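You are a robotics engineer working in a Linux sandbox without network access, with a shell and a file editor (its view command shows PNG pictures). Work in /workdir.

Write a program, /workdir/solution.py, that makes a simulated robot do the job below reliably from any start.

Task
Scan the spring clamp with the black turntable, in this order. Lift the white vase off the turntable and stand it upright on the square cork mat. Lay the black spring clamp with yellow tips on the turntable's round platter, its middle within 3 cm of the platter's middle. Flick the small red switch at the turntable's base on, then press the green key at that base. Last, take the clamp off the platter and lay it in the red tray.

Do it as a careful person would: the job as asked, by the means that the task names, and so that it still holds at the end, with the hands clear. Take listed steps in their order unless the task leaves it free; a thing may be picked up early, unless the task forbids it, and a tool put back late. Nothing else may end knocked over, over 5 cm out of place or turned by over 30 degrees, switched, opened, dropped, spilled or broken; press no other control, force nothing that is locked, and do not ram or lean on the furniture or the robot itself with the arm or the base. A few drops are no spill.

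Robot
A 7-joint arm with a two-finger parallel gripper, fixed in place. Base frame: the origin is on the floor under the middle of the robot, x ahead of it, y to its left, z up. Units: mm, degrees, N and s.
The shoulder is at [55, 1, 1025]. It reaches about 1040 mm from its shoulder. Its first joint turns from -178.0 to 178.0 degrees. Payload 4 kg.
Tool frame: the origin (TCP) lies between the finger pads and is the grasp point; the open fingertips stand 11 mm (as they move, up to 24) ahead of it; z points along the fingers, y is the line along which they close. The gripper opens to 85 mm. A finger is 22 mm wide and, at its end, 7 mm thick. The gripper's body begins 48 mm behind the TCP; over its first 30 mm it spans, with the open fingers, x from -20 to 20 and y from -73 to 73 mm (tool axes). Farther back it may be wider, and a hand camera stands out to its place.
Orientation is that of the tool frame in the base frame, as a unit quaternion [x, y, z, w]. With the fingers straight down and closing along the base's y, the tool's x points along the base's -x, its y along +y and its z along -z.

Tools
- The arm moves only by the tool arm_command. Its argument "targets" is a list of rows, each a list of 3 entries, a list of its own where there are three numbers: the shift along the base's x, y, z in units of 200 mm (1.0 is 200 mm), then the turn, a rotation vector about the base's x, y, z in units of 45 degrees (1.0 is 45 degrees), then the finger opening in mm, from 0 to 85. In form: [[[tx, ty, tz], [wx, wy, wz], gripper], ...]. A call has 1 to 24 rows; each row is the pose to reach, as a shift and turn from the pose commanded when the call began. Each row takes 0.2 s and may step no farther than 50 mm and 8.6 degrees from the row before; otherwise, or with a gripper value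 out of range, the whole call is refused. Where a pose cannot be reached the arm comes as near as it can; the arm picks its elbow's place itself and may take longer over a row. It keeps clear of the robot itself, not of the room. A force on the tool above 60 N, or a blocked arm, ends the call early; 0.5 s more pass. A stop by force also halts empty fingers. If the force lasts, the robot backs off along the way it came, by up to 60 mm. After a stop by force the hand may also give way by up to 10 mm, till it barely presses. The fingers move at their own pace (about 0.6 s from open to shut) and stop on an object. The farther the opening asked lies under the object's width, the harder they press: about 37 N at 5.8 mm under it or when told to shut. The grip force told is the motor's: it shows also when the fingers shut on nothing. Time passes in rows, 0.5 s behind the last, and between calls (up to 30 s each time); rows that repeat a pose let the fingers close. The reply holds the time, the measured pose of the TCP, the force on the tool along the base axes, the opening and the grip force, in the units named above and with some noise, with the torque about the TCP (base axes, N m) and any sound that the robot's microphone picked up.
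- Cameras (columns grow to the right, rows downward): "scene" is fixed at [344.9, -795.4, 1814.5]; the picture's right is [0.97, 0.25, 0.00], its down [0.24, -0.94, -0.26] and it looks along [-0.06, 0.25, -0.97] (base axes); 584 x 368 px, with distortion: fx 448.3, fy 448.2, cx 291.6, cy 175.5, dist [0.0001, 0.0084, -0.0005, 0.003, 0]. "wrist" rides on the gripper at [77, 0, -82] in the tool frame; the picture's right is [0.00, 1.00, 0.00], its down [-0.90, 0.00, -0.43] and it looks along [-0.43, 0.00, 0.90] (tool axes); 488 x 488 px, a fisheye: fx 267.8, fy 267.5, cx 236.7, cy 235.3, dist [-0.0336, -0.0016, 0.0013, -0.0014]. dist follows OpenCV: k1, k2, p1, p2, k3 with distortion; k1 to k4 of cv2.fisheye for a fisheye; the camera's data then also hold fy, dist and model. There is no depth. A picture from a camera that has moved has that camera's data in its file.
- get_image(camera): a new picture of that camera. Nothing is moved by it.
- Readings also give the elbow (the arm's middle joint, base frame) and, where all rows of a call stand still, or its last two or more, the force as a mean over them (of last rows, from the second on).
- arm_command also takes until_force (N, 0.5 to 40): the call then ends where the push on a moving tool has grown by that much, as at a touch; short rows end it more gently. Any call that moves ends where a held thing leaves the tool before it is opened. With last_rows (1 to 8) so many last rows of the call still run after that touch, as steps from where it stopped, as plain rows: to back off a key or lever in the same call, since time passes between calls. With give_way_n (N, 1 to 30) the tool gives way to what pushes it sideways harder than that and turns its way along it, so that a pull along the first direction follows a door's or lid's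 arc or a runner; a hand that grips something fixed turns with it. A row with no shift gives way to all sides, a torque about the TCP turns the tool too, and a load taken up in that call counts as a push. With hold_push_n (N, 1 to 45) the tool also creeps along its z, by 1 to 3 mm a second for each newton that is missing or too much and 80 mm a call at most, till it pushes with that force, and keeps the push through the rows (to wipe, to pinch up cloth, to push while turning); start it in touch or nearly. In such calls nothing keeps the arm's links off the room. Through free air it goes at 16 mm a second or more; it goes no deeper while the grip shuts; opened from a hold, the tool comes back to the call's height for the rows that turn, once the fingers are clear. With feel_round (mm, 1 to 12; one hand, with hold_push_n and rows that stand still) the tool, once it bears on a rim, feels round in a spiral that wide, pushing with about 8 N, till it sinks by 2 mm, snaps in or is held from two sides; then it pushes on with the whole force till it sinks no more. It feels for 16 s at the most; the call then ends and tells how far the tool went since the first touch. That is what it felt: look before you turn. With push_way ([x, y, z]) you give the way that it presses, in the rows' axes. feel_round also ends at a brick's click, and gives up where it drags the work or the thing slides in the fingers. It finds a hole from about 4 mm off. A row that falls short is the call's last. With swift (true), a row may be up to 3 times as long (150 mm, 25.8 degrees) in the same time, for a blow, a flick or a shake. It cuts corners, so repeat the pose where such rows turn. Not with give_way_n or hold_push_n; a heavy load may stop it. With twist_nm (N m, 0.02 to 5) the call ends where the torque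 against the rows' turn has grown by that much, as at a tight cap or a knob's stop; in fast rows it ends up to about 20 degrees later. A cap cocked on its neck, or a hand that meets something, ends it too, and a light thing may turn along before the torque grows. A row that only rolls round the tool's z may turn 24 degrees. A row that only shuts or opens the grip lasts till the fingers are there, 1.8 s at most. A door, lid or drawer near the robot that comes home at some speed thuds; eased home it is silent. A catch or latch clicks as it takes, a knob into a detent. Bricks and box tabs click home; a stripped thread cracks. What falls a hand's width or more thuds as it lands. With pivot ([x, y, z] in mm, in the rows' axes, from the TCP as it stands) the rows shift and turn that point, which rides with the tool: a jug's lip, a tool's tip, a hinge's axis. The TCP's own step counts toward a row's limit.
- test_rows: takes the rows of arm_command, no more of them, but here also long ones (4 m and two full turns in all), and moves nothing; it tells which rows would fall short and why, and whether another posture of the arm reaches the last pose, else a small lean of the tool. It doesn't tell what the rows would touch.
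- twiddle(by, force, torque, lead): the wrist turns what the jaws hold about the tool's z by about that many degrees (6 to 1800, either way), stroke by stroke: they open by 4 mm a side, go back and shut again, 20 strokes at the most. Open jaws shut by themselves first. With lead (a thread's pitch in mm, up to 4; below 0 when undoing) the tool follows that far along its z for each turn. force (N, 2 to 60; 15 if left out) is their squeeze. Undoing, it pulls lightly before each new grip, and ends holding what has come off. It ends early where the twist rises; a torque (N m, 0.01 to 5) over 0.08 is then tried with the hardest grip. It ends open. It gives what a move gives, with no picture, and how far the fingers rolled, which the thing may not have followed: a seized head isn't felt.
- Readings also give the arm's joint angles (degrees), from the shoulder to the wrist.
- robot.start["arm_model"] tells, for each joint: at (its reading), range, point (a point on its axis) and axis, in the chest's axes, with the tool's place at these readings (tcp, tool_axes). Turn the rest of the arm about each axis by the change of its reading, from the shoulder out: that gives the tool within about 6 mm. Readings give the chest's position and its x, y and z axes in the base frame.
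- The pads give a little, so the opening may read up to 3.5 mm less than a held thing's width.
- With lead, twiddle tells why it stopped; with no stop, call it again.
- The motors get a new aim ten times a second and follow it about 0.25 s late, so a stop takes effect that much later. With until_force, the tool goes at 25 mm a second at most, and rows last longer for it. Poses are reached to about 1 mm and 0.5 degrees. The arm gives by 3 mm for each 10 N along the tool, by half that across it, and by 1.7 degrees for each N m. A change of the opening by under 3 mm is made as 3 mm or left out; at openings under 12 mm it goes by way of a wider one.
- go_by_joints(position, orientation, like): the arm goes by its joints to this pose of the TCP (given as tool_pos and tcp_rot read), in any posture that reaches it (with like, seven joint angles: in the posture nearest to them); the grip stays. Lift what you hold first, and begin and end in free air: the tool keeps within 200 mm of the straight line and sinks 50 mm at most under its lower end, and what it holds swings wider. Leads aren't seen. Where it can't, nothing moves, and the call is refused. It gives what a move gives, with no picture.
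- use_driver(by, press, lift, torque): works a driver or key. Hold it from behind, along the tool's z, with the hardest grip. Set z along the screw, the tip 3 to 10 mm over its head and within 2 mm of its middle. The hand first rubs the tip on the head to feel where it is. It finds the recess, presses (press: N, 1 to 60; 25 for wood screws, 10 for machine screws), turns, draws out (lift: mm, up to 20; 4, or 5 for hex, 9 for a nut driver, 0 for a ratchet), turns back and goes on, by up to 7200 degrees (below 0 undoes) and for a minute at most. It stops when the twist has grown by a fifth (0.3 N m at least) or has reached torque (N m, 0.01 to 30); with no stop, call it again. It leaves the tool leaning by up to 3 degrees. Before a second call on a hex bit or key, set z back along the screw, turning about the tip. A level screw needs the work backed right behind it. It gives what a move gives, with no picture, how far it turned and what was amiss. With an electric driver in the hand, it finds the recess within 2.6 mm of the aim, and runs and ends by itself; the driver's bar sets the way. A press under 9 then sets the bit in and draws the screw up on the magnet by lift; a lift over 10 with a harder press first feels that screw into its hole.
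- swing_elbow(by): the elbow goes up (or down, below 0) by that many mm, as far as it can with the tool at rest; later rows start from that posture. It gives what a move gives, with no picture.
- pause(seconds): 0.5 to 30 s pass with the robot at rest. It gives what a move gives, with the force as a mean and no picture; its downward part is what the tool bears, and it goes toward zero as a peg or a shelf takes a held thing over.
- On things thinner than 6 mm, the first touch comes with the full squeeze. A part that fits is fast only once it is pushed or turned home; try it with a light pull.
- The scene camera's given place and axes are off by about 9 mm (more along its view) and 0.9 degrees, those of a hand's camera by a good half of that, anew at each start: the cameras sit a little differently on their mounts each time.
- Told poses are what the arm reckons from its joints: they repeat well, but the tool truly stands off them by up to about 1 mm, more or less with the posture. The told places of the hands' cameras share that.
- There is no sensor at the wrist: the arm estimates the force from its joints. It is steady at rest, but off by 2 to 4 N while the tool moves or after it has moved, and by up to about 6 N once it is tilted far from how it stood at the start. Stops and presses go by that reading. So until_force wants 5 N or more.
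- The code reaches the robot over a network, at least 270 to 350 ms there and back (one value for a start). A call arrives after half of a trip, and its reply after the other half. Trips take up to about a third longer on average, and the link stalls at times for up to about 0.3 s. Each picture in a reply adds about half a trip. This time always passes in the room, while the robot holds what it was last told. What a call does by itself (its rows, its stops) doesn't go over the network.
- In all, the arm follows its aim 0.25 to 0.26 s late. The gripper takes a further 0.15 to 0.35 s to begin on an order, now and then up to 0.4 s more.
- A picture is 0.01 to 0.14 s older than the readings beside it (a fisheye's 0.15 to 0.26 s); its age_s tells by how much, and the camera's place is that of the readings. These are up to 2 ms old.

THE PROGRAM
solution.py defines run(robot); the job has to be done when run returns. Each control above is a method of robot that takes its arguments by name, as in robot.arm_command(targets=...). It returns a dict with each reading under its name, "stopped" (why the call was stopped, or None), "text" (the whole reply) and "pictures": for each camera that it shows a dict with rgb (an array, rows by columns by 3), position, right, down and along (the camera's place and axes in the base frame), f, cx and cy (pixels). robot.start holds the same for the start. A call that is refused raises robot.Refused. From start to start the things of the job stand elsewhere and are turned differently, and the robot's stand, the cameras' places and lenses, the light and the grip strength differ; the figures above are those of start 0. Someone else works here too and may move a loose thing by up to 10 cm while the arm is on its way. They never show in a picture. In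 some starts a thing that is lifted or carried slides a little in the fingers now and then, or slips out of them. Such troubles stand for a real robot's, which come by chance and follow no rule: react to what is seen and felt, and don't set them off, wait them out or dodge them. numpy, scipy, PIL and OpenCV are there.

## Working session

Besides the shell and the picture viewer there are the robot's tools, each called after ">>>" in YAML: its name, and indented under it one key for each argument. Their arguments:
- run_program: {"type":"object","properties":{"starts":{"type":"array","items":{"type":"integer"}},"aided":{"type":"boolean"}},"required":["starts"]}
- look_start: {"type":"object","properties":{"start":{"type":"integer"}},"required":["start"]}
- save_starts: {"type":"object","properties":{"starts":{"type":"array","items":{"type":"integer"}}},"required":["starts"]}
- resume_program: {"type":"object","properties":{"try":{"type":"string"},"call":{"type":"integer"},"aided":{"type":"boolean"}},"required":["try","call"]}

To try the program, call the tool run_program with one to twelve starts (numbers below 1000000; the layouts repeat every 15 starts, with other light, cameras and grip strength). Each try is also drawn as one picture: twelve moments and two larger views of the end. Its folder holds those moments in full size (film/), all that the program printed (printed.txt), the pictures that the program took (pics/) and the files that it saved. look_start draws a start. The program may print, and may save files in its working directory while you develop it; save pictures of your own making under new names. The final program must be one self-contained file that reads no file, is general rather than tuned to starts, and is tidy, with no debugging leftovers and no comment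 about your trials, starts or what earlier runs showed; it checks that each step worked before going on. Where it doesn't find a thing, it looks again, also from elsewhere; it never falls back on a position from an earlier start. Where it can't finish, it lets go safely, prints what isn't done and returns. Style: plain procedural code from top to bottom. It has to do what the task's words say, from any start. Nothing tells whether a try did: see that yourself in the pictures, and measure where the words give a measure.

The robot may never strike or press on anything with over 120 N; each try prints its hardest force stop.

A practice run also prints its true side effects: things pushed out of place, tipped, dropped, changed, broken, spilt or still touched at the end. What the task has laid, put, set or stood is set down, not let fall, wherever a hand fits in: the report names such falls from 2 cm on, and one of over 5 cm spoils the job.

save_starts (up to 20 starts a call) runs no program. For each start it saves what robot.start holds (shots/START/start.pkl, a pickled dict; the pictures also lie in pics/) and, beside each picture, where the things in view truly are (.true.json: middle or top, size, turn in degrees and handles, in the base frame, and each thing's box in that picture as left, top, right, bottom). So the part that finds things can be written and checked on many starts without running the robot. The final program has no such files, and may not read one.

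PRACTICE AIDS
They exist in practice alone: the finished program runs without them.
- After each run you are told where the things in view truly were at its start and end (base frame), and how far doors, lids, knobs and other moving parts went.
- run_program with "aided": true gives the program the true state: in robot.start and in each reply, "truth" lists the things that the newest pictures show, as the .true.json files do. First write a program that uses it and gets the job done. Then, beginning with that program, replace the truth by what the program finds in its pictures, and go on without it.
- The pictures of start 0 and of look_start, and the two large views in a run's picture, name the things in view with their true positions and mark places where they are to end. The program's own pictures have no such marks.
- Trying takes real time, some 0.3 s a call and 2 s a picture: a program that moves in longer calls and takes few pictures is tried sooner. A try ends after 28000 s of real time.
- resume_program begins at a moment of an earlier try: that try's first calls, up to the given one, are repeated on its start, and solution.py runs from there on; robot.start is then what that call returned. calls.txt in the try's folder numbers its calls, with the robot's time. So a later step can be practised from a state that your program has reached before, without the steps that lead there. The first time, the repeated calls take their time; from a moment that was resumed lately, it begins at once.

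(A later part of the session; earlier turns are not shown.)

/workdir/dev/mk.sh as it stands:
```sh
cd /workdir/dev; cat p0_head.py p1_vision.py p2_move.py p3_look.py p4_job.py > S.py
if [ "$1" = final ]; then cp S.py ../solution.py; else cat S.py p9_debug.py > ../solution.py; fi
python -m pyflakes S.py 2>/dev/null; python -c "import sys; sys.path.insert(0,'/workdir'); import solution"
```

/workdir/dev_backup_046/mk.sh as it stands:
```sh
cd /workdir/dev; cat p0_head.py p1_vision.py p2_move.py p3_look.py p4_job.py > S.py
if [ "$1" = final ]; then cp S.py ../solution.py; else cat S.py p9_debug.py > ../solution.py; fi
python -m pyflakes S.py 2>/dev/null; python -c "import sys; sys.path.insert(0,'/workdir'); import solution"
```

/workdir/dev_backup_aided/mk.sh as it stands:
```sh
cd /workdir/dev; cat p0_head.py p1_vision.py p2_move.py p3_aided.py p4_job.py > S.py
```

```bash
cd /workdir && sh dev/mk.sh final && wc solution.py && md5sum solution.py && sed -n 1,420p solution.py
```

```text
 1471  8106 66533 solution.py
0facdd0615746853dc9ff629890dce01  solution.py
"""Scan a spring clamp on a turntable: vase to the mat, clamp to the platter, switch on,
key pressed, clamp to the tray.  Lengths are in mm, angles in degrees, forces in N."""
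import itertools

import cv2
import numpy as np
from scipy.optimize import least_squares
from scipy.spatial import ConvexHull, cKDTree
from scipy.spatial.transform import Rotation

UP = np.array([0.0, 0.0, 1.0])

# The robot.
FULL_OPEN = 85.0
UPPER_ARM, FOREARM, WRIST_TO_TCP = 420.8, 314.4, 309.5
REACH = (300.0, 729.0)                      # comfortable span from shoulder to wrist
STRONG_REACH = 645.0                        # beyond this span the shoulder has little force to spare
CAMERA_IN_TOOL = np.array([77.0, 0.0, -82.0])
CAMERA_LEAN = 25.5
PALM_EDGE = np.array([20.0, 0.0, -55.0])    # the hand's camera sees nothing behind it

# The things.  Each has its origin in the middle of its underside.  The turntable's x runs
# from its controls to its back, the clamp's toward its jaws, the tray's along its length.
BENCH_HEIGHT_GUESS = 720.0
HOUSING = (120.0, 110.0, 55.0)              # half length, half width, height
PLATTER_RADIUS, PLATTER_TOP = 97.0, 67.0
SCREW = np.array([109.3, 99.2, 54.7])
DOT_COUNT, DOT_RADIUS, DOT_HEIGHT = 7, 80.2, 67.5
SWITCH_PIVOT = np.array([-120.0, 88.0, 27.0])
KEY_FACE = np.array([-130.0, -85.0, 27.5])
MAT = (50.0, 50.0, 10.0)
TRAY = (90.0, 70.0, 35.0)
TRAY_WALL = 3.0
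VASE_PROFILE = np.array([[0, 20], [12, 27], [35, 34], [58, 28], [82, 14], [100, 20]], float)
VASE_BELLY, VASE_LIP = 35 * UP, 100 * UP
LIP_OVER_PADS = (45, 65, 66.5), (0, 47, 60)     # by the opening, as the vase tapers
CLAMP_ARM = np.array([[60, 13], [50, 17.6], [35, 20], [10, 21.2], [-12, 23], [-38, 28], [-66, 37]])
CLAMP_SLEEVE = np.array([[-35.6, 36.2], [-70.7, 39.5]])
CLAMP_PIVOT, CLAMP_HEIGHT = 10.0, 24.0
CLAMP_MIDDLE = np.array([0.0, 4.0, 0.0])    # the point that goes over the platter's middle

arm = {}        # the robot, its last reading, the opening asked for and what it holds
world = {}      # the bench's height and the pose (position, rotation) of each thing


class Trouble(Exception):
    """A step cannot be finished."""


# ---------------------------------------------------------------- geometry

def heading(angle):
    return np.array([np.cos(np.radians(angle)), np.sin(np.radians(angle)), 0.0])


def bearing(vector):
    return np.degrees(np.arctan2(vector[1], vector[0]))


def wrap(angle):
    return (angle + 180.0) % 360.0 - 180.0


def turn(axis, angle):
    return Rotation.from_rotvec(np.radians(angle) * np.asarray(axis, float)).as_matrix()


def flat_pose(x, y, z, yaw):
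    return np.array([x, y, z], float), turn(UP, yaw)


def yaw_of(pose):
    return bearing(pose[1][:, 0])


def placed(pose, points):
    return np.asarray(points) @ pose[1].T + pose[0]


def local(pose, points):
    return (np.asarray(points) - pose[0]) @ pose[1]


def compose(a, b):
    return placed(a, b[0]), a[1] @ b[1]


def inverse(pose):
    return -pose[0] @ pose[1], pose[1].T


def shifted(pose, shift):
    return pose[0] + shift, pose[1]


def tool_rotation(azimuth, tilt, spin=0.0):
    """Fingers down and tilted toward the azimuth; with no spin the camera is on top."""
    return turn(UP, azimuth) @ turn([0, -1, 0], tilt) @ turn([1, 0, 0], 180) @ turn(UP, spin)


def box_corners(low, high):
    return np.array(list(itertools.product(*zip(low, high))), float)


def ring(radius, z, count=24):
    return np.array([radius * heading(a) + z * UP for a in np.arange(count) * 360.0 / count])


def outline(half_x, half_y, z, spacing=8.0):
    corners = np.array([[1, 1], [-1, 1], [-1, -1], [1, -1], [1, 1]]) * [half_x, half_y]
    edges = [np.linspace(a, b, int(np.linalg.norm(b - a) / spacing), endpoint=False)
             for a, b in zip(corners, corners[1:])]
    return np.insert(np.vstack(edges), 2, z, axis=1)


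def surface_points(name):
    """Points on a thing, in its own frame, for keeping clear of it."""
    if name == "vase":
        heights = np.linspace(0, 100, 11)
        radii = np.interp(heights, [0, 35, 100], [20, 34, 20])
        return np.vstack([ring(r, z, 16) for z, r in zip(heights, radii)] + [ring(8, 100, 4)])
    if name == "clamp":
        x = np.linspace(-76, 76, 20)
        y = np.interp(x, [-76, -28, -10, 45, 76], [47, 41, 30, 26, 8])
        return np.vstack([np.c_[x, side * y, np.full(20, z)]
                          for side in (-1, 1) for z in (3, CLAMP_HEIGHT)])
    if name == "mat":
        return np.vstack([outline(r, r, MAT[2]) for r in (10, 30, MAT[0])])
    if name == "tray":
        return np.vstack([outline(TRAY[0] - inset, TRAY[1] - inset, z) for inset, z in
                          ((0, TRAY[2]), (TRAY_WALL, TRAY[2]), (TRAY_WALL, 22), (TRAY_WALL, 10))])
    return np.vstack([outline(*HOUSING), outline(HOUSING[0], HOUSING[1], 35)]
                     + [ring(r, PLATTER_TOP, int(r / 2)) for r in (15, 35, 55, 75, PLATTER_RADIUS)])


SURFACE = {name: surface_points(name) for name in ("turntable", "vase", "mat", "clamp", "tray")}
# A fallen vase rests on its belly and its lip; this is its pose from the spot under the belly.
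ON_ITS_SIDE = np.array([-34.2, 0.0, 40.6]), turn([0, 1, 0], 102.2)


def fallen(name, pose):
    return name == "vase" and pose[1][2, 2] < 0.5


def fingertip_lead(opening):
    """How far the fingertips stand ahead of the TCP; they swing forward as they shut."""
    return 24.0 - 57.0 * (0.9947 - np.sqrt(1.0 - (opening / 114.0 - 0.103) ** 2))


def hand_boxes(opening):
    """Boxes (low corner, high corner) round the hand, in the tool frame."""
    tip, half = fingertip_lead(opening), opening / 2
    span = 60 + 13 * opening / FULL_OPEN
    boxes = [([-20, -span, -90], [20, span, -48]), ([-42, -48, -330], [42, 48, -78]),
             ([40, -25, -130], [100, 25, -70])]
    for low, high in (([-11, half, tip - 37], [11, half + 7, tip]),
                      ([-14, half, -48], [14, half + 30, tip - 35])):
        boxes += [(low, high), ([low[0], -high[1], low[2]], [high[0], -low[1], high[2]])]
    return np.array(boxes, float)


def obstacles(*ignored):
    return np.vstack([placed(world[name], SURFACE[name]) for name in SURFACE
                      if name in world and name not in ignored] or [np.zeros((1, 3))])


def hand_clearance(pose, opening, points):
    boxes = hand_boxes(opening)
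    points = local(pose, points)[:, None]
    gaps = np.maximum(np.maximum(boxes[:, 0] - points, points - boxes[:, 1]), 0)
    return np.sqrt((gaps ** 2).sum(axis=2).min())


def lowest_point(pose, opening):
    boxes = hand_boxes(opening)
    return pose[0][2] + np.minimum(boxes[:, 0] * pose[1][2], boxes[:, 1] * pose[1][2]).sum(axis=1).min()


def radial(point):
    return bearing(point - arm["shoulder"])


def wrist_offset(pose):
    return pose[0] - WRIST_TO_TCP * pose[1][:, 2] - arm["shoulder"]


def wrist_twist(pose):
    """Roughly the last joint's angle: how far the camera's side is turned from straight out."""
    outward = heading(radial(pose[0]))
    swing = Rotation.align_vectors([-UP], [pose[1][:, 2]])[0]
    return wrap(bearing(swing.apply(pose[1][:, 0])) - bearing(outward))


def posture(pose):
    """The joint angles that give a pose with the elbow up and the wrist bent the usual way."""
    wrist = wrist_offset(pose)
    span = np.linalg.norm(wrist)
    rise = np.degrees(np.arcsin(wrist[2] / span))
    at_shoulder, at_wrist = (np.degrees(np.arccos(np.clip((span ** 2 + a ** 2 - b ** 2) / (2 * span * a), -1, 1)))
                             for a, b in ((UPPER_ARM, FOREARM), (FOREARM, UPPER_ARM)))
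    hand = tool_rotation(bearing(wrist), 90 + rise - at_wrist).T @ pose[1]
    return np.array([bearing(wrist), 90 - rise - at_shoulder, 0, at_shoulder + at_wrist, -bearing(-hand[:, 2]),
                     np.degrees(np.arccos(np.clip(hand[2, 2], -1, 1))), bearing(hand[2])])


def strain(pose):
    """Zero for a pose that the arm reaches with ease, 100 and more where it does not reach it."""
    span = np.linalg.norm(wrist_offset(pose))
    twist = abs(wrist_twist(pose))
    beyond = max(REACH[0] - span, span - REACH[1], twist - 125)
    if beyond > 0:
        return 100.0 + beyond
    roll, bend = np.abs(posture(pose)[4:6])
    return max(beyond + 40, 0) / 6 + twist / 40 + max(roll - 70, 0) / 30 + max(20 - bend, 0) / 6


# ---------------------------------------------------------------- pictures

def tube(start, end, height, radii):
    """A bar with rounded ends that lies level between two points."""
    ball = np.vstack([ring(np.cos(a), np.sin(a), 8) for a in np.radians([-70, -35, 0, 35, 70])]) * radii
    return np.vstack([ball + [*point, height] for point in (start, end)])


def lever(angle):
    return box_corners([-26.5, -7, -2], [0, 7, 3]) @ turn([0, 1, 0], angle).T + SWITCH_PIVOT


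def block(half_x, half_y, height):
    return box_corners([-half_x, -half_y, 0], [half_x, half_y, height])


def clamp_parts():
    parts = [("yellow", box_corners([57.5, -7.4, 12], [75.6, 7.4, 24.5]))]
    for side in ([1, 1], [1, -1]):
        spine = CLAMP_ARM * side
        parts += [("yellow", tube(*(CLAMP_SLEEVE * side), 12, [8.5, 8.2, 13.3]))]
        parts += [("dark", tube(a, b, 12.8, [7.5, 7.5, 11.3])) for a, b in zip(spine, spine[1:])]
    return parts


def turntable_parts():
    half_x, half_y, height = HOUSING
    housing = np.vstack([box_corners([-x, -y, 7.5], [x, y, top]) for x, y, top in (
        (half_x, half_y - 6, 47), (half_x - 6, half_y, 47), (half_x - 8, half_y - 8, height))])
    platter = np.vstack([ring(PLATTER_RADIUS, z) for z in (height, PLATTER_TOP)])
    key = np.vstack([ring(9.7, depth, 12)[:, ::-1] for depth in (0, 12)]) + KEY_FACE
    return [("dark", housing), ("dark", platter), ("red", lever(-25)), ("green", key)]


# Each thing as convex parts of one colour.
PARTS = {
    "turntable": turntable_parts(),
    "mat": [("cork", block(*MAT))],
    "tray": [("red", block(*TRAY))],
    "clamp": clamp_parts(),
    "vase": [("white", np.vstack([ring(r, z, 32) for z, r in VASE_PROFILE[span]]))
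             for span in (np.s_[:-1], np.s_[-2:])],
}
PARTS["fallen vase"] = [(colour, placed(ON_ITS_SIDE, points)) for colour, points in PARTS["vase"]]
FACES = {name: [ConvexHull(points).equations for _, points in parts] for name, parts in PARTS.items()}


def ramp(values, zero, one):
    return np.clip((values - zero) / (one - zero), 0, 1)


def colour_evidence(rgb):
    """For each colour, how much each pixel of a white-balanced picture looks like it, from 0 to about 1."""
    red, green, blue = cv2.split(rgb)
    value = rgb.max(axis=2)
    chroma = value - rgb.min(axis=2)
    saturation = chroma / (value + 0.03)
    hue = wrap(cv2.cvtColor(rgb, cv2.COLOR_RGB2HSV)[..., 0])
    lit = ramp(chroma, 0.05, 0.12)
    return {
        "dark": ramp(value, 0.7, 0.25) * ramp(chroma, 0.3, 0.12),
        "white": 2 * rgb.min(axis=2),
        "red": ramp((red - np.maximum(green, blue)) / (red + 0.03), 0.15, 0.55) * ramp(hue, 22, 14) * lit,
        "green": ramp((green - np.maximum(red, blue)) / (green + 0.03), 0.1, 0.35) * lit,
        "yellow": 1.3 * ramp(1.5 * np.minimum(red, green) - 0.5 * red - blue, 0, 0.45),
        "cork": ramp(saturation, 0.15, 0.45) * ramp(hue, 12, 20) * ramp(hue, 46, 39) * lit,
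    }


def make_view(picture):
    """A picture freed of its lens's distortion and colour cast, with what the searches need."""
    rgb = picture["rgb"].astype(np.float32) / 255
    lens = np.array([[picture["f"], 0, picture["cx"]], [0, picture["fy"], picture["cy"]], [0, 0, 1]])
    distortion = np.asarray(picture["dist"], float)
    valid = np.ones(rgb.shape[:2], np.float32)
    if picture["model"] == "fisheye":
        size = (int(2.7 * picture["f"]),) * 2
        pinhole = np.array([[picture["f"], 0, size[0] / 2], [0, picture["f"], size[1] / 2], [0, 0, 1]])
        maps = cv2.fisheye.initUndistortRectifyMap(lens, distortion, np.eye(3), pinhole, size, cv2.CV_32FC1)
        rows, columns = np.indices(valid.shape)
        valid[np.hypot(columns - picture["cx"], rows - picture["cy"]) > 0.94 * picture["f"]] = 0
    else:
        size, pinhole = rgb.shape[1::-1], lens
        maps = cv2.initUndistortRectifyMap(lens, distortion, np.eye(3), pinhole, size, cv2.CV_32FC1)
    value = rgb.max(axis=2)
    plain = (valid > 0) & (rgb.min(axis=2) > 0.72 * value)
    white = np.median(rgb[plain & (value >= 0.8 * np.percentile(value[plain], 93))], axis=0)
    rgb = cv2.remap(rgb / white, *maps, cv2.INTER_LINEAR, borderMode=cv2.BORDER_REPLICATE)
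    told = np.array(picture["position"], float), np.column_stack([picture[k] for k in ("right", "down", "along")])
    return {"told": told, "pose": told, "pinhole": pinhole,
            "grey": cv2.GaussianBlur(rgb.mean(axis=2), (0, 0), 1.0),
            "colours": colour_evidence(cv2.GaussianBlur(rgb, (0, 0), 0.6)),
            "visible": (cv2.remap(valid, *maps, cv2.INTER_LINEAR) > 0.99).astype(np.float32)}


def project(view, points):
    seen = local(view["pose"], points)
    return seen[..., :2] / np.maximum(seen[..., 2:], 15) * np.diag(view["pinhole"])[:2] + view["pinhole"][:2, 2]


def on_plane(camera, pinhole, pixels, height):
    """Where the lines of sight through the pixels meet level planes."""
    rays = np.c_[pixels, np.ones(len(pixels))] @ np.linalg.inv(pinhole).T @ camera[1].T
    return camera[0] + rays * ((height - camera[0][2]) / rays[:, 2])[:, None]


def paint(canvas, pixels, value=255):
    hull = cv2.convexHull(np.round(np.clip(pixels, -4000, 4000) * 16).astype(np.int32))
    cv2.fillConvexPoly(canvas, hull, value, cv2.LINE_8, 4)


def without(view, shapes, margin):
    """The view with the pixels that show these convex shapes left out."""
    covered = np.zeros(view["grey"].shape, np.uint8)
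    for points in shapes:
        paint(covered, project(view, points))
    covered = cv2.dilate(covered, np.ones((2 * margin + 1,) * 2, np.uint8))
    return dict(view, visible=view["visible"] * (covered == 0))


def shapes_of(name, pose):
    return [placed(pose, points) for _, points in PARTS[name]]


def without_hand(view, pose, opening):
    boxes = np.delete(hand_boxes(opening), [1, 2], axis=0)
    boxes[0, 0, 2] = -120
    return without(view, [placed(pose, box_corners(*box)) for box in boxes], 6)


# ---------------------------------------------------------------- finding a thing in pictures

SYMMETRY = {"turntable": 360, "clamp": 360, "tray": 180, "mat": 90, "vase": 10, "fallen vase": 360}
# How far a fit may stray, in x, y, z and round them.
LEVEL = (40, 40, 0.01, 0.01, 0.01, 30)
ANY_HEIGHT = (40, 40, 20, 0.5, 0.5, 30)
ANY_POSE = (30, 30, 15, 12, 12, 20)
IN_HAND = (10, 10, 0.01, 0.01, 0.01, 1)


def sample(image, pixels):
    return cv2.remap(image, pixels.astype(np.float32), None, cv2.INTER_LINEAR)


def turn_between(name, a, b):
    """The smallest turn that takes a thing from one heading to one that looks like the other."""
    period = SYMMETRY[name]
    return np.abs((a - b + period / 2) % period - period / 2)


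def rough_poses(view, name, centre, reach, count=5):
    """Likely poses of a thing that stands at the centre's height, from a top view of the picture."""
    cell, half = 4.0, 48
    offsets = np.arange(-reach // cell - half, reach // cell + half + 1) * cell
    grid = np.dstack([*np.meshgrid(offsets, offsets), np.zeros((len(offsets),) * 2)]) + centre
    yaws = np.arange(0, SYMMETRY[name], 10)
    scores = np.zeros((len(yaws), *grid.shape[:2]), np.float32)
    for colour in dict(PARTS[name]):
        parts = [points for shade, points in PARTS[name] if shade == colour]
        pixels = project(view, grid + np.vstack(parts)[:, 2].mean() * UP)
        evidence, shown = sample(view["colours"][colour], pixels) - 0.5, sample(view["visible"], pixels)
        if colour == "white" and shown.any():       # only what is brighter than the bench counts in full
            evidence -= np.percentile(evidence[shown > 0], 70)
            evidence = np.maximum(evidence, 0.15 * evidence)
        evidence *= shown
        for score, yaw in zip(scores, yaws):
            inside = np.zeros((2 * half + 1,) * 2, np.uint8)
            for points in parts:
                paint(inside, (points @ turn(UP, yaw).T)[:, :2] / cell + half, 1)
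            around = cv2.dilate(inside, np.ones((9, 9))) - cv2.dilate(inside, np.ones((3, 3)))
            weight = min(inside.sum() / 80, 1)
            score += weight * cv2.filter2D(evidence, -1, inside / inside.sum() - around / around.sum())
    scores[:, np.linalg.norm(grid - centre, axis=2) > reach] = -9
    poses = []
    for _ in range(count):
        layer, row, column = np.unravel_index(scores.argmax(), scores.shape)
        poses.append(flat_pose(*grid[row, column], yaws[layer]))
        alike = turn_between(name, yaws, yaws[layer]) < 35
        scores[alike, max(row - 6, 0):row + 7, max(column - 6, 0):column + 7] = -9
    return poses


def hidden(faces, points, eye):
    """Which points lie behind, or deep in, the convex body with these faces."""
    rays = (eye - points) / np.linalg.norm(eye - points, axis=1, keepdims=True)
    slopes = rays @ faces[:, :3].T + 1e-9
    crossings = -(points @ faces[:, :3].T + faces[:, 3]) / slopes
    entry = np.where(slopes < 0, crossings, -np.inf).max(axis=1)
    return np.where(slopes > 0, crossings, np.inf).min(axis=1) > np.maximum(entry, 0) + 2


def outline_points(view, name, colour, pose):
    """Points of a thing along the outline of one of its colours in the picture, and the normals there."""
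    covered = np.zeros(view["grey"].shape, np.uint8)
    points, normals = [], []
    for corners in [points for shade, points in PARTS[name] if shade == colour]:
        pixels = np.clip(project(view, placed(pose, corners)), -4000, 4000)
        paint(covered, pixels)
        loop = cv2.convexHull(pixels.astype(np.float32), returnPoints=False).ravel()
        loop = np.append(loop, loop[0])
        sides = np.diff(pixels[loop], axis=0)
        ends = np.append(0, np.cumsum(np.linalg.norm(sides, axis=1) + 1e-6))
        count = int(np.clip(ends[-1] / 3, 8, 160))
        stations = (np.arange(count) + 0.5) * ends[-1] / count
```

```bash
cd /workdir && sed -n 420,960p solution.py
```

```text
        stations = (np.arange(count) + 0.5) * ends[-1] / count
        side = np.searchsorted(ends, stations) - 1
        points.append(np.column_stack([np.interp(stations, ends, axis) for axis in corners[loop].T]))
        normals.append(sides[side, ::-1] * [1, -1] / np.diff(ends)[side, None])
    points, normals = np.vstack(points), np.vstack(normals)
    keep = sample(covered, (project(view, placed(pose, points)) + 2 * normals)[None])[0] < 128
    for (shade, _), faces in zip(PARTS[name], FACES[name]):
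        if shade != colour:
            keep &= ~hidden(faces, points, local(pose, view["pose"][0]))
    return points[keep], normals[keep]


def trace_edges(view, name, pose, span):
    """Seek the edge of each colour across the thing's expected outline, within so many steps of it."""
    traces = []
    for colour in dict(PARTS[name]):
        points, normals = outline_points(view, name, colour, pose)
        if len(points) == 0:
            continue
        pixels = project(view, placed(pose, points))
        depth = np.maximum(local(view["pose"], placed(pose, points))[:, 2:], 40)
        step = np.maximum(0.8 * view["pinhole"][0, 0] / depth, 1)
        offsets = np.arange(-span - 3, span + 4)
        lines = pixels[:, None] + (step * normals)[:, None] * offsets[:, None]
        profile, shown = (sample(image, lines) for image in (view["colours"][colour], view["visible"]))
        drop = (profile[:, :-4] + profile[:, 1:-3] - profile[:, 3:-1] - profile[:, 4:]) / 2
        drop *= np.minimum(shown[:, :-4], shown[:, 4:]) > 0.99
        before, peak, after = drop[:, :-2], drop[:, 1:-1], drop[:, 2:]
        appeal = np.sqrt(np.maximum(peak, 0)) * (peak >= np.maximum(before, after)) / (1 + (offsets[3:-3] / span) ** 2)
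        best = np.arange(len(points)), appeal.argmax(axis=1)
        offset = best[1] - span + (after - before)[best] / (2 * np.maximum(2 * peak - before - after, 1e-3)[best])
        seen = shown[:, span:span + 7].min(axis=1) > 0.99
        found = (appeal[best] > 0) & (peak[best] > (0.08 if colour == "white" else 0.25))
        traces.append({"view": view, "points": points[found], "across": (normals / step)[found],
                       "edges": (pixels + offset[:, None] * step * normals)[found], "total": len(points),
                       "seen": seen.sum(), "matched": (seen & found & (np.abs(offset) < 2)).sum()})
    return traces


def nudged(pose, values):
    shift, rotation = small_pose(values)
    return pose[0] + shift, rotation @ pose[1]


def fit_outline(views, name, start, freedom):
    """Move a thing's pose till its outline lies on the edges in the pictures."""
    def errors(values):
        pose = nudged(start, values * freedom)
        return np.concatenate([((project(t["view"], placed(pose, t["points"])) - t["edges"]) * t["across"]).sum(axis=1)
                               for t in traces] + [values])

    values = np.zeros(6)
    for span in (14, 10, 6, 4, 3):
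        traces = [t for view in views for t in trace_edges(view, name, nudged(start, values * freedom), span)]
        values = least_squares(errors, values, loss="cauchy", f_scale=span / 4, max_nfev=12).x
    return nudged(start, values * freedom)


def agreement(view, name, pose):
    """How much of the main colour's outline is in sight, how much of that is met, and a mark for all colours."""
    traces = trace_edges(view, name, pose, 3)
    main = traces[0] if traces else {"seen": 0, "matched": 0, "total": 1}
    return (main["seen"] / main["total"], main["matched"] / max(main["seen"], 1),
            sum(t["matched"] / (t["total"] + 20) for t in traces))


# ---------------------------------------------------------------- the vase in the hand

def thin_edges(view):
    """For each pixel, how sure an edge is there, as the cosine and sine of twice its direction."""
    shade = np.log(cv2.GaussianBlur(view["colours"]["white"], (0, 0), 0.8) + 0.5)
    slope, direction = cv2.cartToPolar(cv2.Sobel(shade, -1, 0, 1), -cv2.Sobel(shade, -1, 1, 0))
    ridges = cv2.morphologyEx(slope, cv2.MORPH_TOPHAT, np.ones((7, 7))) ** 2
    return np.dstack(cv2.polarToCart(ridges / (ridges + 0.005), 2 * direction))


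def rim_marks(view, edges, lips, axes):
    """For many places of the vase's lip and axis, in the tool frame: how well lip and belly lie on the edges."""
    bellies = lips - 62 * axes
    sights = view["pose"][0] - bellies
    swell = 1 / np.sqrt(1 - np.minimum(34 / np.linalg.norm(sights, axis=1), 0.9) ** 2)
    rims, marks = [], []
    for middles, normals, radius in ((lips, axes, 20), (bellies, sights, 34 * swell[:, None, None])):
        spokes = np.cross(normals[:, None], ring(1, 0, 32) @ view["pose"][1].T)
        rim = project(view, middles[:, None] + radius * spokes / np.linalg.norm(spokes, axis=2, keepdims=True))
        direction = np.angle((np.roll(rim, 1, axis=1) - np.roll(rim, -1, axis=1)) @ [1, 1j])
        met = (sample(edges, rim) * np.dstack([np.cos(2 * direction), np.sin(2 * direction)])).sum(axis=2)
        rims.append(rim)
        marks.append(np.where(rim[..., 1] < project(view, PALM_EDGE)[1], met - 0.4, -0.08))
    lip, belly = np.linalg.norm(rims - rims[0].mean(axis=1, keepdims=True), axis=3)
    beside_lip = belly > 1.05 * lip.max(axis=1, keepdims=True)
    not_edge_on = ramp(lip.min(axis=1) / lip.max(axis=1), 0, 0.35)
    return (marks[0] + 0.8 * marks[1] * beside_lip).mean(axis=1) + not_edge_on


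def vase_in_hand(view, tool, width):
    """The held vase's lip and axis in the tool frame, climbing from many guesses to the best fit."""
    view, random = dict(view, pose=compose(inverse(tool), view["pose"])), np.random.default_rng(0)
    likely, spread = np.interp(width, *LIP_OVER_PADS) * UP, (10, 2.5, 9)
    lips, leans = random.normal(likely, spread, (30000, 3)), random.uniform([95, -22], [180, 22], (30000, 2))
    guesses = np.c_[Rotation.from_euler("YX", leans, degrees=True).apply(lips), leans]
    for stage, blur in enumerate((5, 4, 4, 3, 3, 2, 2, 1.5, 1.5, 1, 1)):
        turns = Rotation.from_euler("YX", guesses[:, 3:], degrees=True)
        edges = cv2.GaussianBlur(thin_edges(view), (0, 0), blur) * max(blur / 2.5, 1)
        marks = rim_marks(view, edges, guesses[:, :3], turns.apply(UP))
        marks -= 0.02 * (((turns.inv().apply(guesses[:, :3]) - likely) / spread) ** 2).sum(axis=1)
        lip, axis = guesses[marks.argmax(), :3], turns[marks.argmax()].apply(UP)
        kept = np.argsort(-marks)[:400] if stage == 0 else marks.reshape(-1, 400).argmax(axis=0) * 400 + np.arange(400)
        steps = random.normal(0, blur * np.array([0.6, 0.4, 0.6, 1, 1]), (20, 400, 5))
        guesses = np.vstack([guesses[kept], *(guesses[kept] + steps)])
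    return lip, axis


# ---------------------------------------------------------------- the turntable's white marks

def white_marks(view, turntable):
    """Pixels of the housing's corner screws and of the platter's dots, and the screws' places."""
    grey = view["grey"]
    spots = cv2.morphologyEx(grey, cv2.MORPH_TOPHAT, cv2.getStructuringElement(cv2.MORPH_ELLIPSE, (25, 25)))
    count, labels, boxes, _ = cv2.connectedComponentsWithStats(((spots > 0.17) & (grey - spots < 0.5)).astype(np.uint8))
    screws, places, dots = [], [], []
    for label in range(1, count):
        left, top, width, height, area = boxes[label]
        if area < 4 or max(width, height) > 30:
            continue
        window = np.s_[top:top + height, left:left + width]
        weights = np.maximum(spots[window] - 0.5 * spots[window].max(), 0) * (labels[window] == label)
        if view["visible"][window].min() == 0 or weights.sum() == 0:
            continue
        rows, columns = np.indices(weights.shape)
        pixel = np.array([left + np.average(columns, weights=weights), top + np.average(rows, weights=weights)])
        at_screws, at_dots = local(turntable, on_plane(view["pose"], view["pinhole"], [pixel, pixel],
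                                                       turntable[0][2] + np.array([SCREW[2], DOT_HEIGHT])))
        if np.linalg.norm(np.abs(at_screws) - SCREW) < 9:
            screws.append(pixel)
            places.append(SCREW * np.sign(at_screws))
        elif abs(np.hypot(*at_dots[:2]) - DOT_RADIUS) < 7:
            dots.append(pixel)
    return tuple(np.reshape(items, (-1, size)) for items, size in ((screws, 2), (places, 3), (dots, 2)))


def mark_errors(camera, pinhole, marks, turntable):
    """How far the marks lie, in the turntable's planes, from where they belong."""
    screws, places, dots = marks
    screws = local(turntable, on_plane(camera, pinhole, screws, turntable[0][2] + SCREW[2]))
    dots = local(turntable, on_plane(camera, pinhole, dots, turntable[0][2] + DOT_HEIGHT))
    angles = np.arctan2(dots[:, 1], dots[:, 0]) * DOT_COUNT
    uneven = np.angle(np.exp(1j * angles) * np.conj(np.exp(1j * angles).sum())) / DOT_COUNT
    return np.r_[(screws - places)[:, :2].ravel(), np.hypot(dots[:, 0], dots[:, 1]) - DOT_RADIUS, uneven * DOT_RADIUS]


def small_pose(values):
    return np.array(values[:3]), Rotation.from_rotvec(values[3:], degrees=True).as_matrix()


# ---------------------------------------------------------------- moving

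def remember(reading):
    arm["reading"] = reading
    return reading


def tool_pose():
    reading = arm["reading"]
    return np.array(reading["tool_pos"], float), Rotation.from_quat(reading["tcp_rot"]).as_matrix()


def felt_force():
    return np.array(arm["reading"].get("mean force", arm["reading"]["wrist_force"]), float)


def straight(start, end, step):
    swing = Rotation.from_matrix(end[1] @ start[1].T).as_rotvec()
    count = int(max(np.linalg.norm(end[0] - start[0]) / step, np.degrees(np.linalg.norm(swing)) / 8)) + 1
    return [(start[0] + s * (end[0] - start[0]), Rotation.from_rotvec(s * swing).as_matrix() @ start[1])
            for s in np.arange(1, count + 1) / count]


def follow(poses, **guards):
    """Go through the poses, one to a row.  False if the arm was stopped or fell short."""
    poses = [pose for start, end in zip([arm["aim"]] + poses, poses) for pose in straight(start, end, 48)]
    for first in range(0, len(poses), 24):
        batch, base = poses[first:first + 24], arm["aim"]
        rows = [[((position - base[0]) / 200).tolist(),
                 (Rotation.from_matrix(rotation @ base[1].T).as_rotvec(degrees=True) / 45).tolist(),
                 float(arm["opening"])] for position, rotation in batch]
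        reading = remember(arm["robot"].arm_command(targets=rows, **guards))
        arm["clicks"] += "click" in str(reading.get("heard"))
        if reading["stopped"] or "short" in reading["text"]:
            arm["aim"] = tool_pose()
            return False
        arm["aim"] = batch[-1]
    return True


def move(pose, step=20.0, rest=1, **guards):
    return follow(straight(arm["aim"], pose, step) + [pose] * rest, **guards)


def set_opening(opening):
    arm["opening"] = opening
    follow([arm["aim"]] * 5)
    return arm["reading"]["width"]


def sweep(start, end, step):
    """Poses along an arc round the robot, with the wrist turning the way that keeps it off its limit."""
    def described(pose):
        offset = pose[0] - arm["shoulder"]
        twist = wrist_twist(pose)
        lean = Rotation.from_matrix(turn(UP, -bearing(offset)) @ pose[1]
                                    @ tool_rotation(twist, 0).T).as_rotvec()
        return np.r_[np.hypot(*offset[:2]), bearing(offset), offset[2], twist, lean]

    def pose_at(values):
        position = arm["shoulder"] + values[0] * heading(values[1]) + values[2] * UP
        return position, (turn(UP, values[1]) @ Rotation.from_rotvec(values[4:]).as_matrix()
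                          @ tool_rotation(values[3], 0))

    a, b = described(start), described(end)
    probes = [pose_at(a + s * (b - a)) for s in np.linspace(0, 1, 11)]
    rows = max(max(np.linalg.norm(q[0] - p[0]) / step,
                   np.degrees(Rotation.from_matrix(q[1] @ p[1].T).magnitude()) / 7.5)
               for p, q in zip(probes, probes[1:]))
    count = int(10 * rows) + 1
    return [pose_at(a + s * (b - a)) for s in np.arange(1, count + 1) / count]


def room_at(pose, points):
    """The gap between the hand, with what it holds, and the bench or the other things."""
    room = min(hand_clearance(pose, arm["opening"], points.data),
               lowest_point(pose, arm["opening"]) - world["bench"])
    if arm["held"]:
        name, grip = arm["held"]
        load = placed(compose(pose, grip), SURFACE[name])
        room = min(room, points.query(load)[0].min(), load[:, 2].min() - world["bench"])
    return room


def things_in_the_way():
    return cKDTree(obstacles(arm["held"][0] if arm["held"] else None))


def kept_low(poses, first, last, points):
    """The poses between two heights, let down in gentle slopes as far as the things beneath allow."""
    heights = []
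    for pose in poses:
        while pose[0][2] > min(first, last) + 5 and room_at(shifted(pose, -5 * UP), points) >= 20:
            pose = shifted(pose, -5 * UP)
        heights.append(pose[0][2])
    rows = np.arange(len(poses) + 2)
    heights = np.max([first, *heights, last] - 12 * np.abs(rows - rows[1:-1, None]), axis=1)
    return [shifted(pose, min(height - pose[0][2], 0) * UP) for pose, height in zip(poses, heights)]


def free_path(goal):
    """Poses to a goal in free air, rising as far as it takes to pass over the things on the way.
    The vase may break, so it is carried slowly and low."""
    start, points = arm["aim"], things_in_the_way()
    load = arm["held"] and arm["held"][0]
    step = {"vase": 18.0, "clamp": 25.0, None: 45.0}[load]
    for height in min(start[0][2], goal[0][2]) + np.arange(0, 300, 10):
        above = [shifted(pose, max(height - pose[0][2], 0) * UP) for pose in (start, goal)]
        across = sweep(*above, step)
        if all(room_at(pose, points) >= 20 for pose in above + across):
            break
    if load == "vase":
        across = kept_low(across, above[0][0][2], goal[0][2], points)
    rise = straight(start, above[0], 20) if height > start[0][2] else []
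    descent = straight(across[-1], goal, 20) if height > goal[0][2] else []
    return rise + across + descent + [goal]


def aloft(pose):
    """The pose raised well over everything on the bench, and drawn in as far as the reach demands."""
    pose = shifted(pose, max(world["bench"] + 320 - pose[0][2], 0) * UP)
    outward = heading(radial(pose[0]))
    return min((shifted(pose, shift * outward) for shift in range(-200, 101, 20)),
               key=lambda moved: strain(moved) + np.linalg.norm(moved[0] - pose[0]) / 40)


def wound_up():
    return np.any(np.abs(arm["reading"]["joint angles"])[[2, 4, 6]] > [85, 90, 160])


def unwind(goal, elbow_aside=0.0):
    """Ease the last joint off its limit, rise clear of the things, and go by the joints to high
    above the goal, with the elbow up or somewhat aside and the wrist not rolled over."""
    robot, last_joint = arm["robot"], arm["reading"]["joint angles"][6]
    roll = np.sign(last_joint) * np.clip(abs(last_joint) - 130, 0, 45)
    move((arm["aim"][0] + 60 * UP, arm["aim"][1] @ turn(UP, roll)))
    if not move(aloft(arm["aim"]), 30):
        return
    over = aloft(goal)
    like = posture(over) + elbow_aside * np.eye(7)[2]
    if abs(like[4]) > 90:
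        like[4:] = wrap(like[4] + 180), -like[5], wrap(like[6] + 180)
    try:
        remember(robot.go_by_joints(position=over[0].tolist(), like=like.tolist(),
                                    orientation=Rotation.from_matrix(over[1]).as_quat().tolist()))
    except robot.Refused:
        remember(robot.swing_elbow(by=300))
    arm["aim"] = tool_pose()


def carry_vase(poses):
    """Go in short hops, so that a vase that slides is not dragged through what lies beneath."""
    for first in range(0, len(poses), 2):
        arrived = follow(poses[first:first + 2])
        if vase_loosened():
            catch_vase()
            return False
        if not arrived:
            return False
    return True


def travel(goal):
    """Go to a pose in free air, in a posture that leaves the joints room to work.  A changed grip ends the way."""
    held = arm["held"]
    with_vase = held and held[0] == "vase"
    for attempt in range(3):
        arrived = (carry_vase if with_vase else follow)(free_path(goal))
        arm["aim"] = tool_pose()
        ended = arm["reading"]["stopped"] or arm["held"] is not held or attempt == 2
        if ended or arrived and (attempt or with_vase or not wound_up()):
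            return arrived
        unwind(goal)


def brace(goal):
    """Swing the elbow out, away from where the fingers point: so the shoulder bears less of
    the arm's weight and has more left to lift with.  The hand is at the goal and ends there."""
    side = np.sign(wrap(radial(goal[0]) - bearing(goal[1][:, 2])))
    if side * arm["reading"]["joint angles"][2] < 10:
        unwind(goal, 60 * side)
        if not follow(free_path(goal)):
            return False
    drop = arm["reading"]["elbow"][2] - arm["shoulder"][2] - 40
    if drop > 15:
        remember(arm["robot"].swing_elbow(by=-float(drop)))
    arm["aim"] = tool_pose()
    return not arm["reading"]["stopped"]


def viewpoint(target, distance, azimuth=0.0, slant=10.0):
    """A pose from which the hand's camera sees the target clear of the fingers.

    The azimuth counts from straight out and the slant from straight down; the pose departs
    from both as little as the arm's reach and the things nearby allow.  What the hand holds
    is kept level."""
    options = []
    for swing, lean in itertools.product(range(-90, 91, 15), range(-10, 41, 5)):
        direction = radial(target) + azimuth + swing
        if arm["held"]:
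            rotation = turn(UP, direction - bearing(arm["aim"][1][:, 0])) @ arm["aim"][1]
            sight = rotation @ turn([0, 1, 0], 22 + lean / 2 - CAMERA_LEAN)[:, 2]
        else:
            rotation = tool_rotation(direction, slant + lean + CAMERA_LEAN - 10)
            sight = tool_rotation(direction, slant + lean)[:, 2]
        pose = target - distance * sight - rotation @ CAMERA_IN_TOOL, rotation
        options.append((strain(pose) + abs(swing) / 10 + abs(lean) / 4, pose))
    options.sort(key=lambda option: option[0])
    points = things_in_the_way()
    for cost, pose in options:
        if cost < 100 and room_at(pose, points) > 20:
            return pose
    return viewpoint(target, distance + 40, azimuth, slant) if distance < 500 else options[0][1]


# ---------------------------------------------------------------- looking

LOOSE_THINGS = ("tray", "mat", "clamp", "vase")


def look(camera):
    view = make_view(arm["robot"].get_image(camera=camera)["pictures"][camera])
    if arm["held"]:
        world[arm["held"][0]] = compose(tool_pose(), arm["held"][1])
    if camera == "scene":
        return view
    view["pose"] = compose(view["told"], arm["camera error"])
    return without_hand(view, tool_pose(), arm["reading"]["width"])


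def clear_sight(view, name):
    """The view less the vase and the clamp where they may hide the thing sought, and less
    the false edges that the turntable's marks would give the clamp's black arms."""
    others = [other for other in ("vase", "clamp") if other != name and other in world]
    view = without(view, [shape for other in others for shape in shapes_of(other, world[other])], 3)
    if name == "clamp" and "turntable" in world:
        dark = view["colours"]["dark"].copy()
        for shape in shapes_of("turntable", world["turntable"]):
            paint(dark, project(view, shape), 1)
        view["colours"] = dict(view["colours"], dark=dark)
    return view


def resting(name, pose):
    """The pose laid level on the surface that lies under it."""
    if fallen(name, pose):
        upright = flat_pose(*placed(pose, VASE_BELLY), bearing(pose[1][:, 2]))
        return compose(resting(name, upright), ON_ITS_SIDE)
    rise = 0.0
    for support, (half_x, half_y, top) in (("mat", MAT), ("tray", (*TRAY[:2], TRAY_WALL)), ("turntable", HOUSING)):
        if name in ("vase", "clamp") and support in world:
            x, y = np.abs(local(world[support], pose[0])[:2])
            if x < half_x and y < half_y:
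                rise = PLATTER_TOP if support == "turntable" and np.hypot(x, y) < PLATTER_RADIUS + 5 else top
    return flat_pose(*pose[0][:2], world["bench"] + rise, yaw_of(pose))


def difference(name, a, b):
    """About how far a thing's edge lies from where it was."""
    swing = 0 if name == "vase" else turn_between(name, yaw_of(a), yaw_of(b))
    return np.linalg.norm(a[0] - b[0]) + swing + 60 * np.linalg.norm(a[1][:, 2] - b[1][:, 2])


def best_fit(views, name, starts, freedom, least_met=0.6, least_in_sight=0.35):
    """The fit that the pictures bear out best, or None if they bear out none."""
    if name == "turntable":
        least_met -= 0.15           # its shadow blurs its lower edges
    best = 0, None
    for start in starts:
        pose = fit_outline(views, name, start, freedom)
        in_sight, met, marks = np.transpose([agreement(view, name, pose) for view in views])
        if in_sight.min() > least_in_sight and met.min() > least_met and marks.sum() > best[0]:
            best = marks.sum(), pose
    return best[1]


def search(view, name, centre, reach):
    """Likely poses round a place, on the bench and on whatever else the thing may rest."""
    poses = []
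    for rise in (0, PLATTER_TOP) if name in ("vase", "clamp") else (0,):
        place = np.append(centre[:2], world["bench"] + rise)
        poses += rough_poses(view, name, place, reach)
        if name == "vase":
            poses += [compose(pose, ON_ITS_SIDE) for pose in rough_poses(view, "fallen vase", place, reach)]
    return [resting(name, pose) for pose in poses if abs(resting(name, pose)[0][2] - pose[0][2]) < 15]


def fit_marks(views, turntables, camera_freedom, turntable_freedom):
    """The camera's error and the turntable's pose that best explain the white marks, or None."""
    marks = [white_marks(view, turntable) for view, turntable in zip(views, turntables)]
    if sum(len(screws) + len(dots) / 2 for screws, _, dots in marks) < 3 * len(views):
        return None
    start = resting("turntable", turntables[0])

    def unpack(values):
        return (compose(arm["camera error"], small_pose(values[:6] * camera_freedom)),
                nudged(start, values[6:] * turntable_freedom))

    def errors(values):
        error, turntable = unpack(values)
        return np.concatenate([mark_errors(compose(view["told"], error), view["pinhole"], seen, turntable)
                               for view, seen in zip(views, marks)] + [0.4 * values])

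    fit = least_squares(errors, np.zeros(12), loss="soft_l1", f_scale=0.5)
    return unpack(fit.x) if np.median(np.abs(fit.fun[:-12])) < 0.8 else None


def update(view, name):
    """Find a thing in the hand's picture, where it was or as far off as someone may have moved it."""
    view, expected = clear_sight(view, name), world[name]
    pose = best_fit([view], name, [expected], LEVEL, 0.8, 0.08)
    if pose is None:
        pose = best_fit([view], name, [expected] + search(view, name, expected[0], 140), LEVEL)
    if pose is None:
        pose = best_fit([view], name, [expected], LEVEL, 0.55, 0.08)
        if pose is None or difference(name, pose, expected) > 5:
            return False
    if name == "turntable":
        fit = fit_marks([view], [pose], 0.001, (5, 5, 0.01, 0.01, 0.01, 1))
        pose = pose if fit is None else fit[1]
    world[name] = pose
    return True


def vase_grip(view):
    """How the vase hangs in the hand; the camera cannot tell where the lip points away from it."""
    grip = arm["held"][1]
    if grip[1][0, 2] < -0.3 or grip[1][2, 2] > -0.15:
        return grip
    lip, axis = vase_in_hand(view, tool_pose(), arm["reading"]["width"])
    rotation = Rotation.align_vectors([axis], [grip[1][:, 2]])[0].as_matrix() @ grip[1]
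    return lip - rotation @ VASE_LIP, rotation


def update_grip(view):
    """Allow for how the held thing has slid in the fingers.  True if that was far enough to matter."""
    name, former = arm["held"]
    if name == "vase":
        grip = vase_grip(view)
        slid = np.linalg.norm(placed(grip, VASE_LIP) - placed(former, VASE_LIP)) > 12
    else:
        pose = best_fit([clear_sight(view, name)], name, [world[name]], IN_HAND, 0.5, 0.08) or world[name]
        grip, slid = compose(inverse(tool_pose()), pose), difference(name, pose, world[name]) >= 6
    if slid:
        arm["held"] = name, grip
    return slid


def update_neighbours(view, name):
    for other in LOOSE_THINGS:
        if other != name and other in world and not (arm["held"] and arm["held"][0] == other):
            near = np.linalg.norm(world[other][0] - view["pose"][0]) < 400
            if near and agreement(clear_sight(view, other), other, world[other])[0] > 0.8:
                update(view, other)


def spot(view, name, centre, reach):
    """Find a thing roughly, anywhere round a place."""
    if name == "vase" and name not in world:
        centre, reach = world["turntable"][0], 140
    view = clear_sight(view, name)
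    pose = best_fit([view], name, search(view, name, centre, reach), ANY_HEIGHT, 0.75)
    if pose is not None:
        world[name] = resting(name, pose)
    return pose is not None


def hunt(name):
    """Seek a thing all over: with the fixed camera, then with both from several places of the arm."""
    scene = look("scene")
    if spot(scene, name, arm["shoulder"], 1050):
        return
    middle = on_plane(scene["pose"], scene["pinhole"], [scene["pinhole"][:2, 2]], world["bench"])[0]
    direction = radial(world["turntable"][0] if "turntable" in world else middle)
    for swing in (0, -35, 35, -70, 70):
        target = arm["shoulder"] + 620 * heading(direction + swing)
        target[2] = world["bench"]
        travel(viewpoint(target, 470))
        if spot(look("wrist"), name, target, 450) or spot(look("scene"), name, arm["shoulder"], 1050):
            return
    if name not in world:
        raise Trouble(f"the {name} is nowhere to be seen")


def locate(name, from_two_sides=False):
    """Look at a thing from close by; where it does not seem to lie level, also from a second side."""
```

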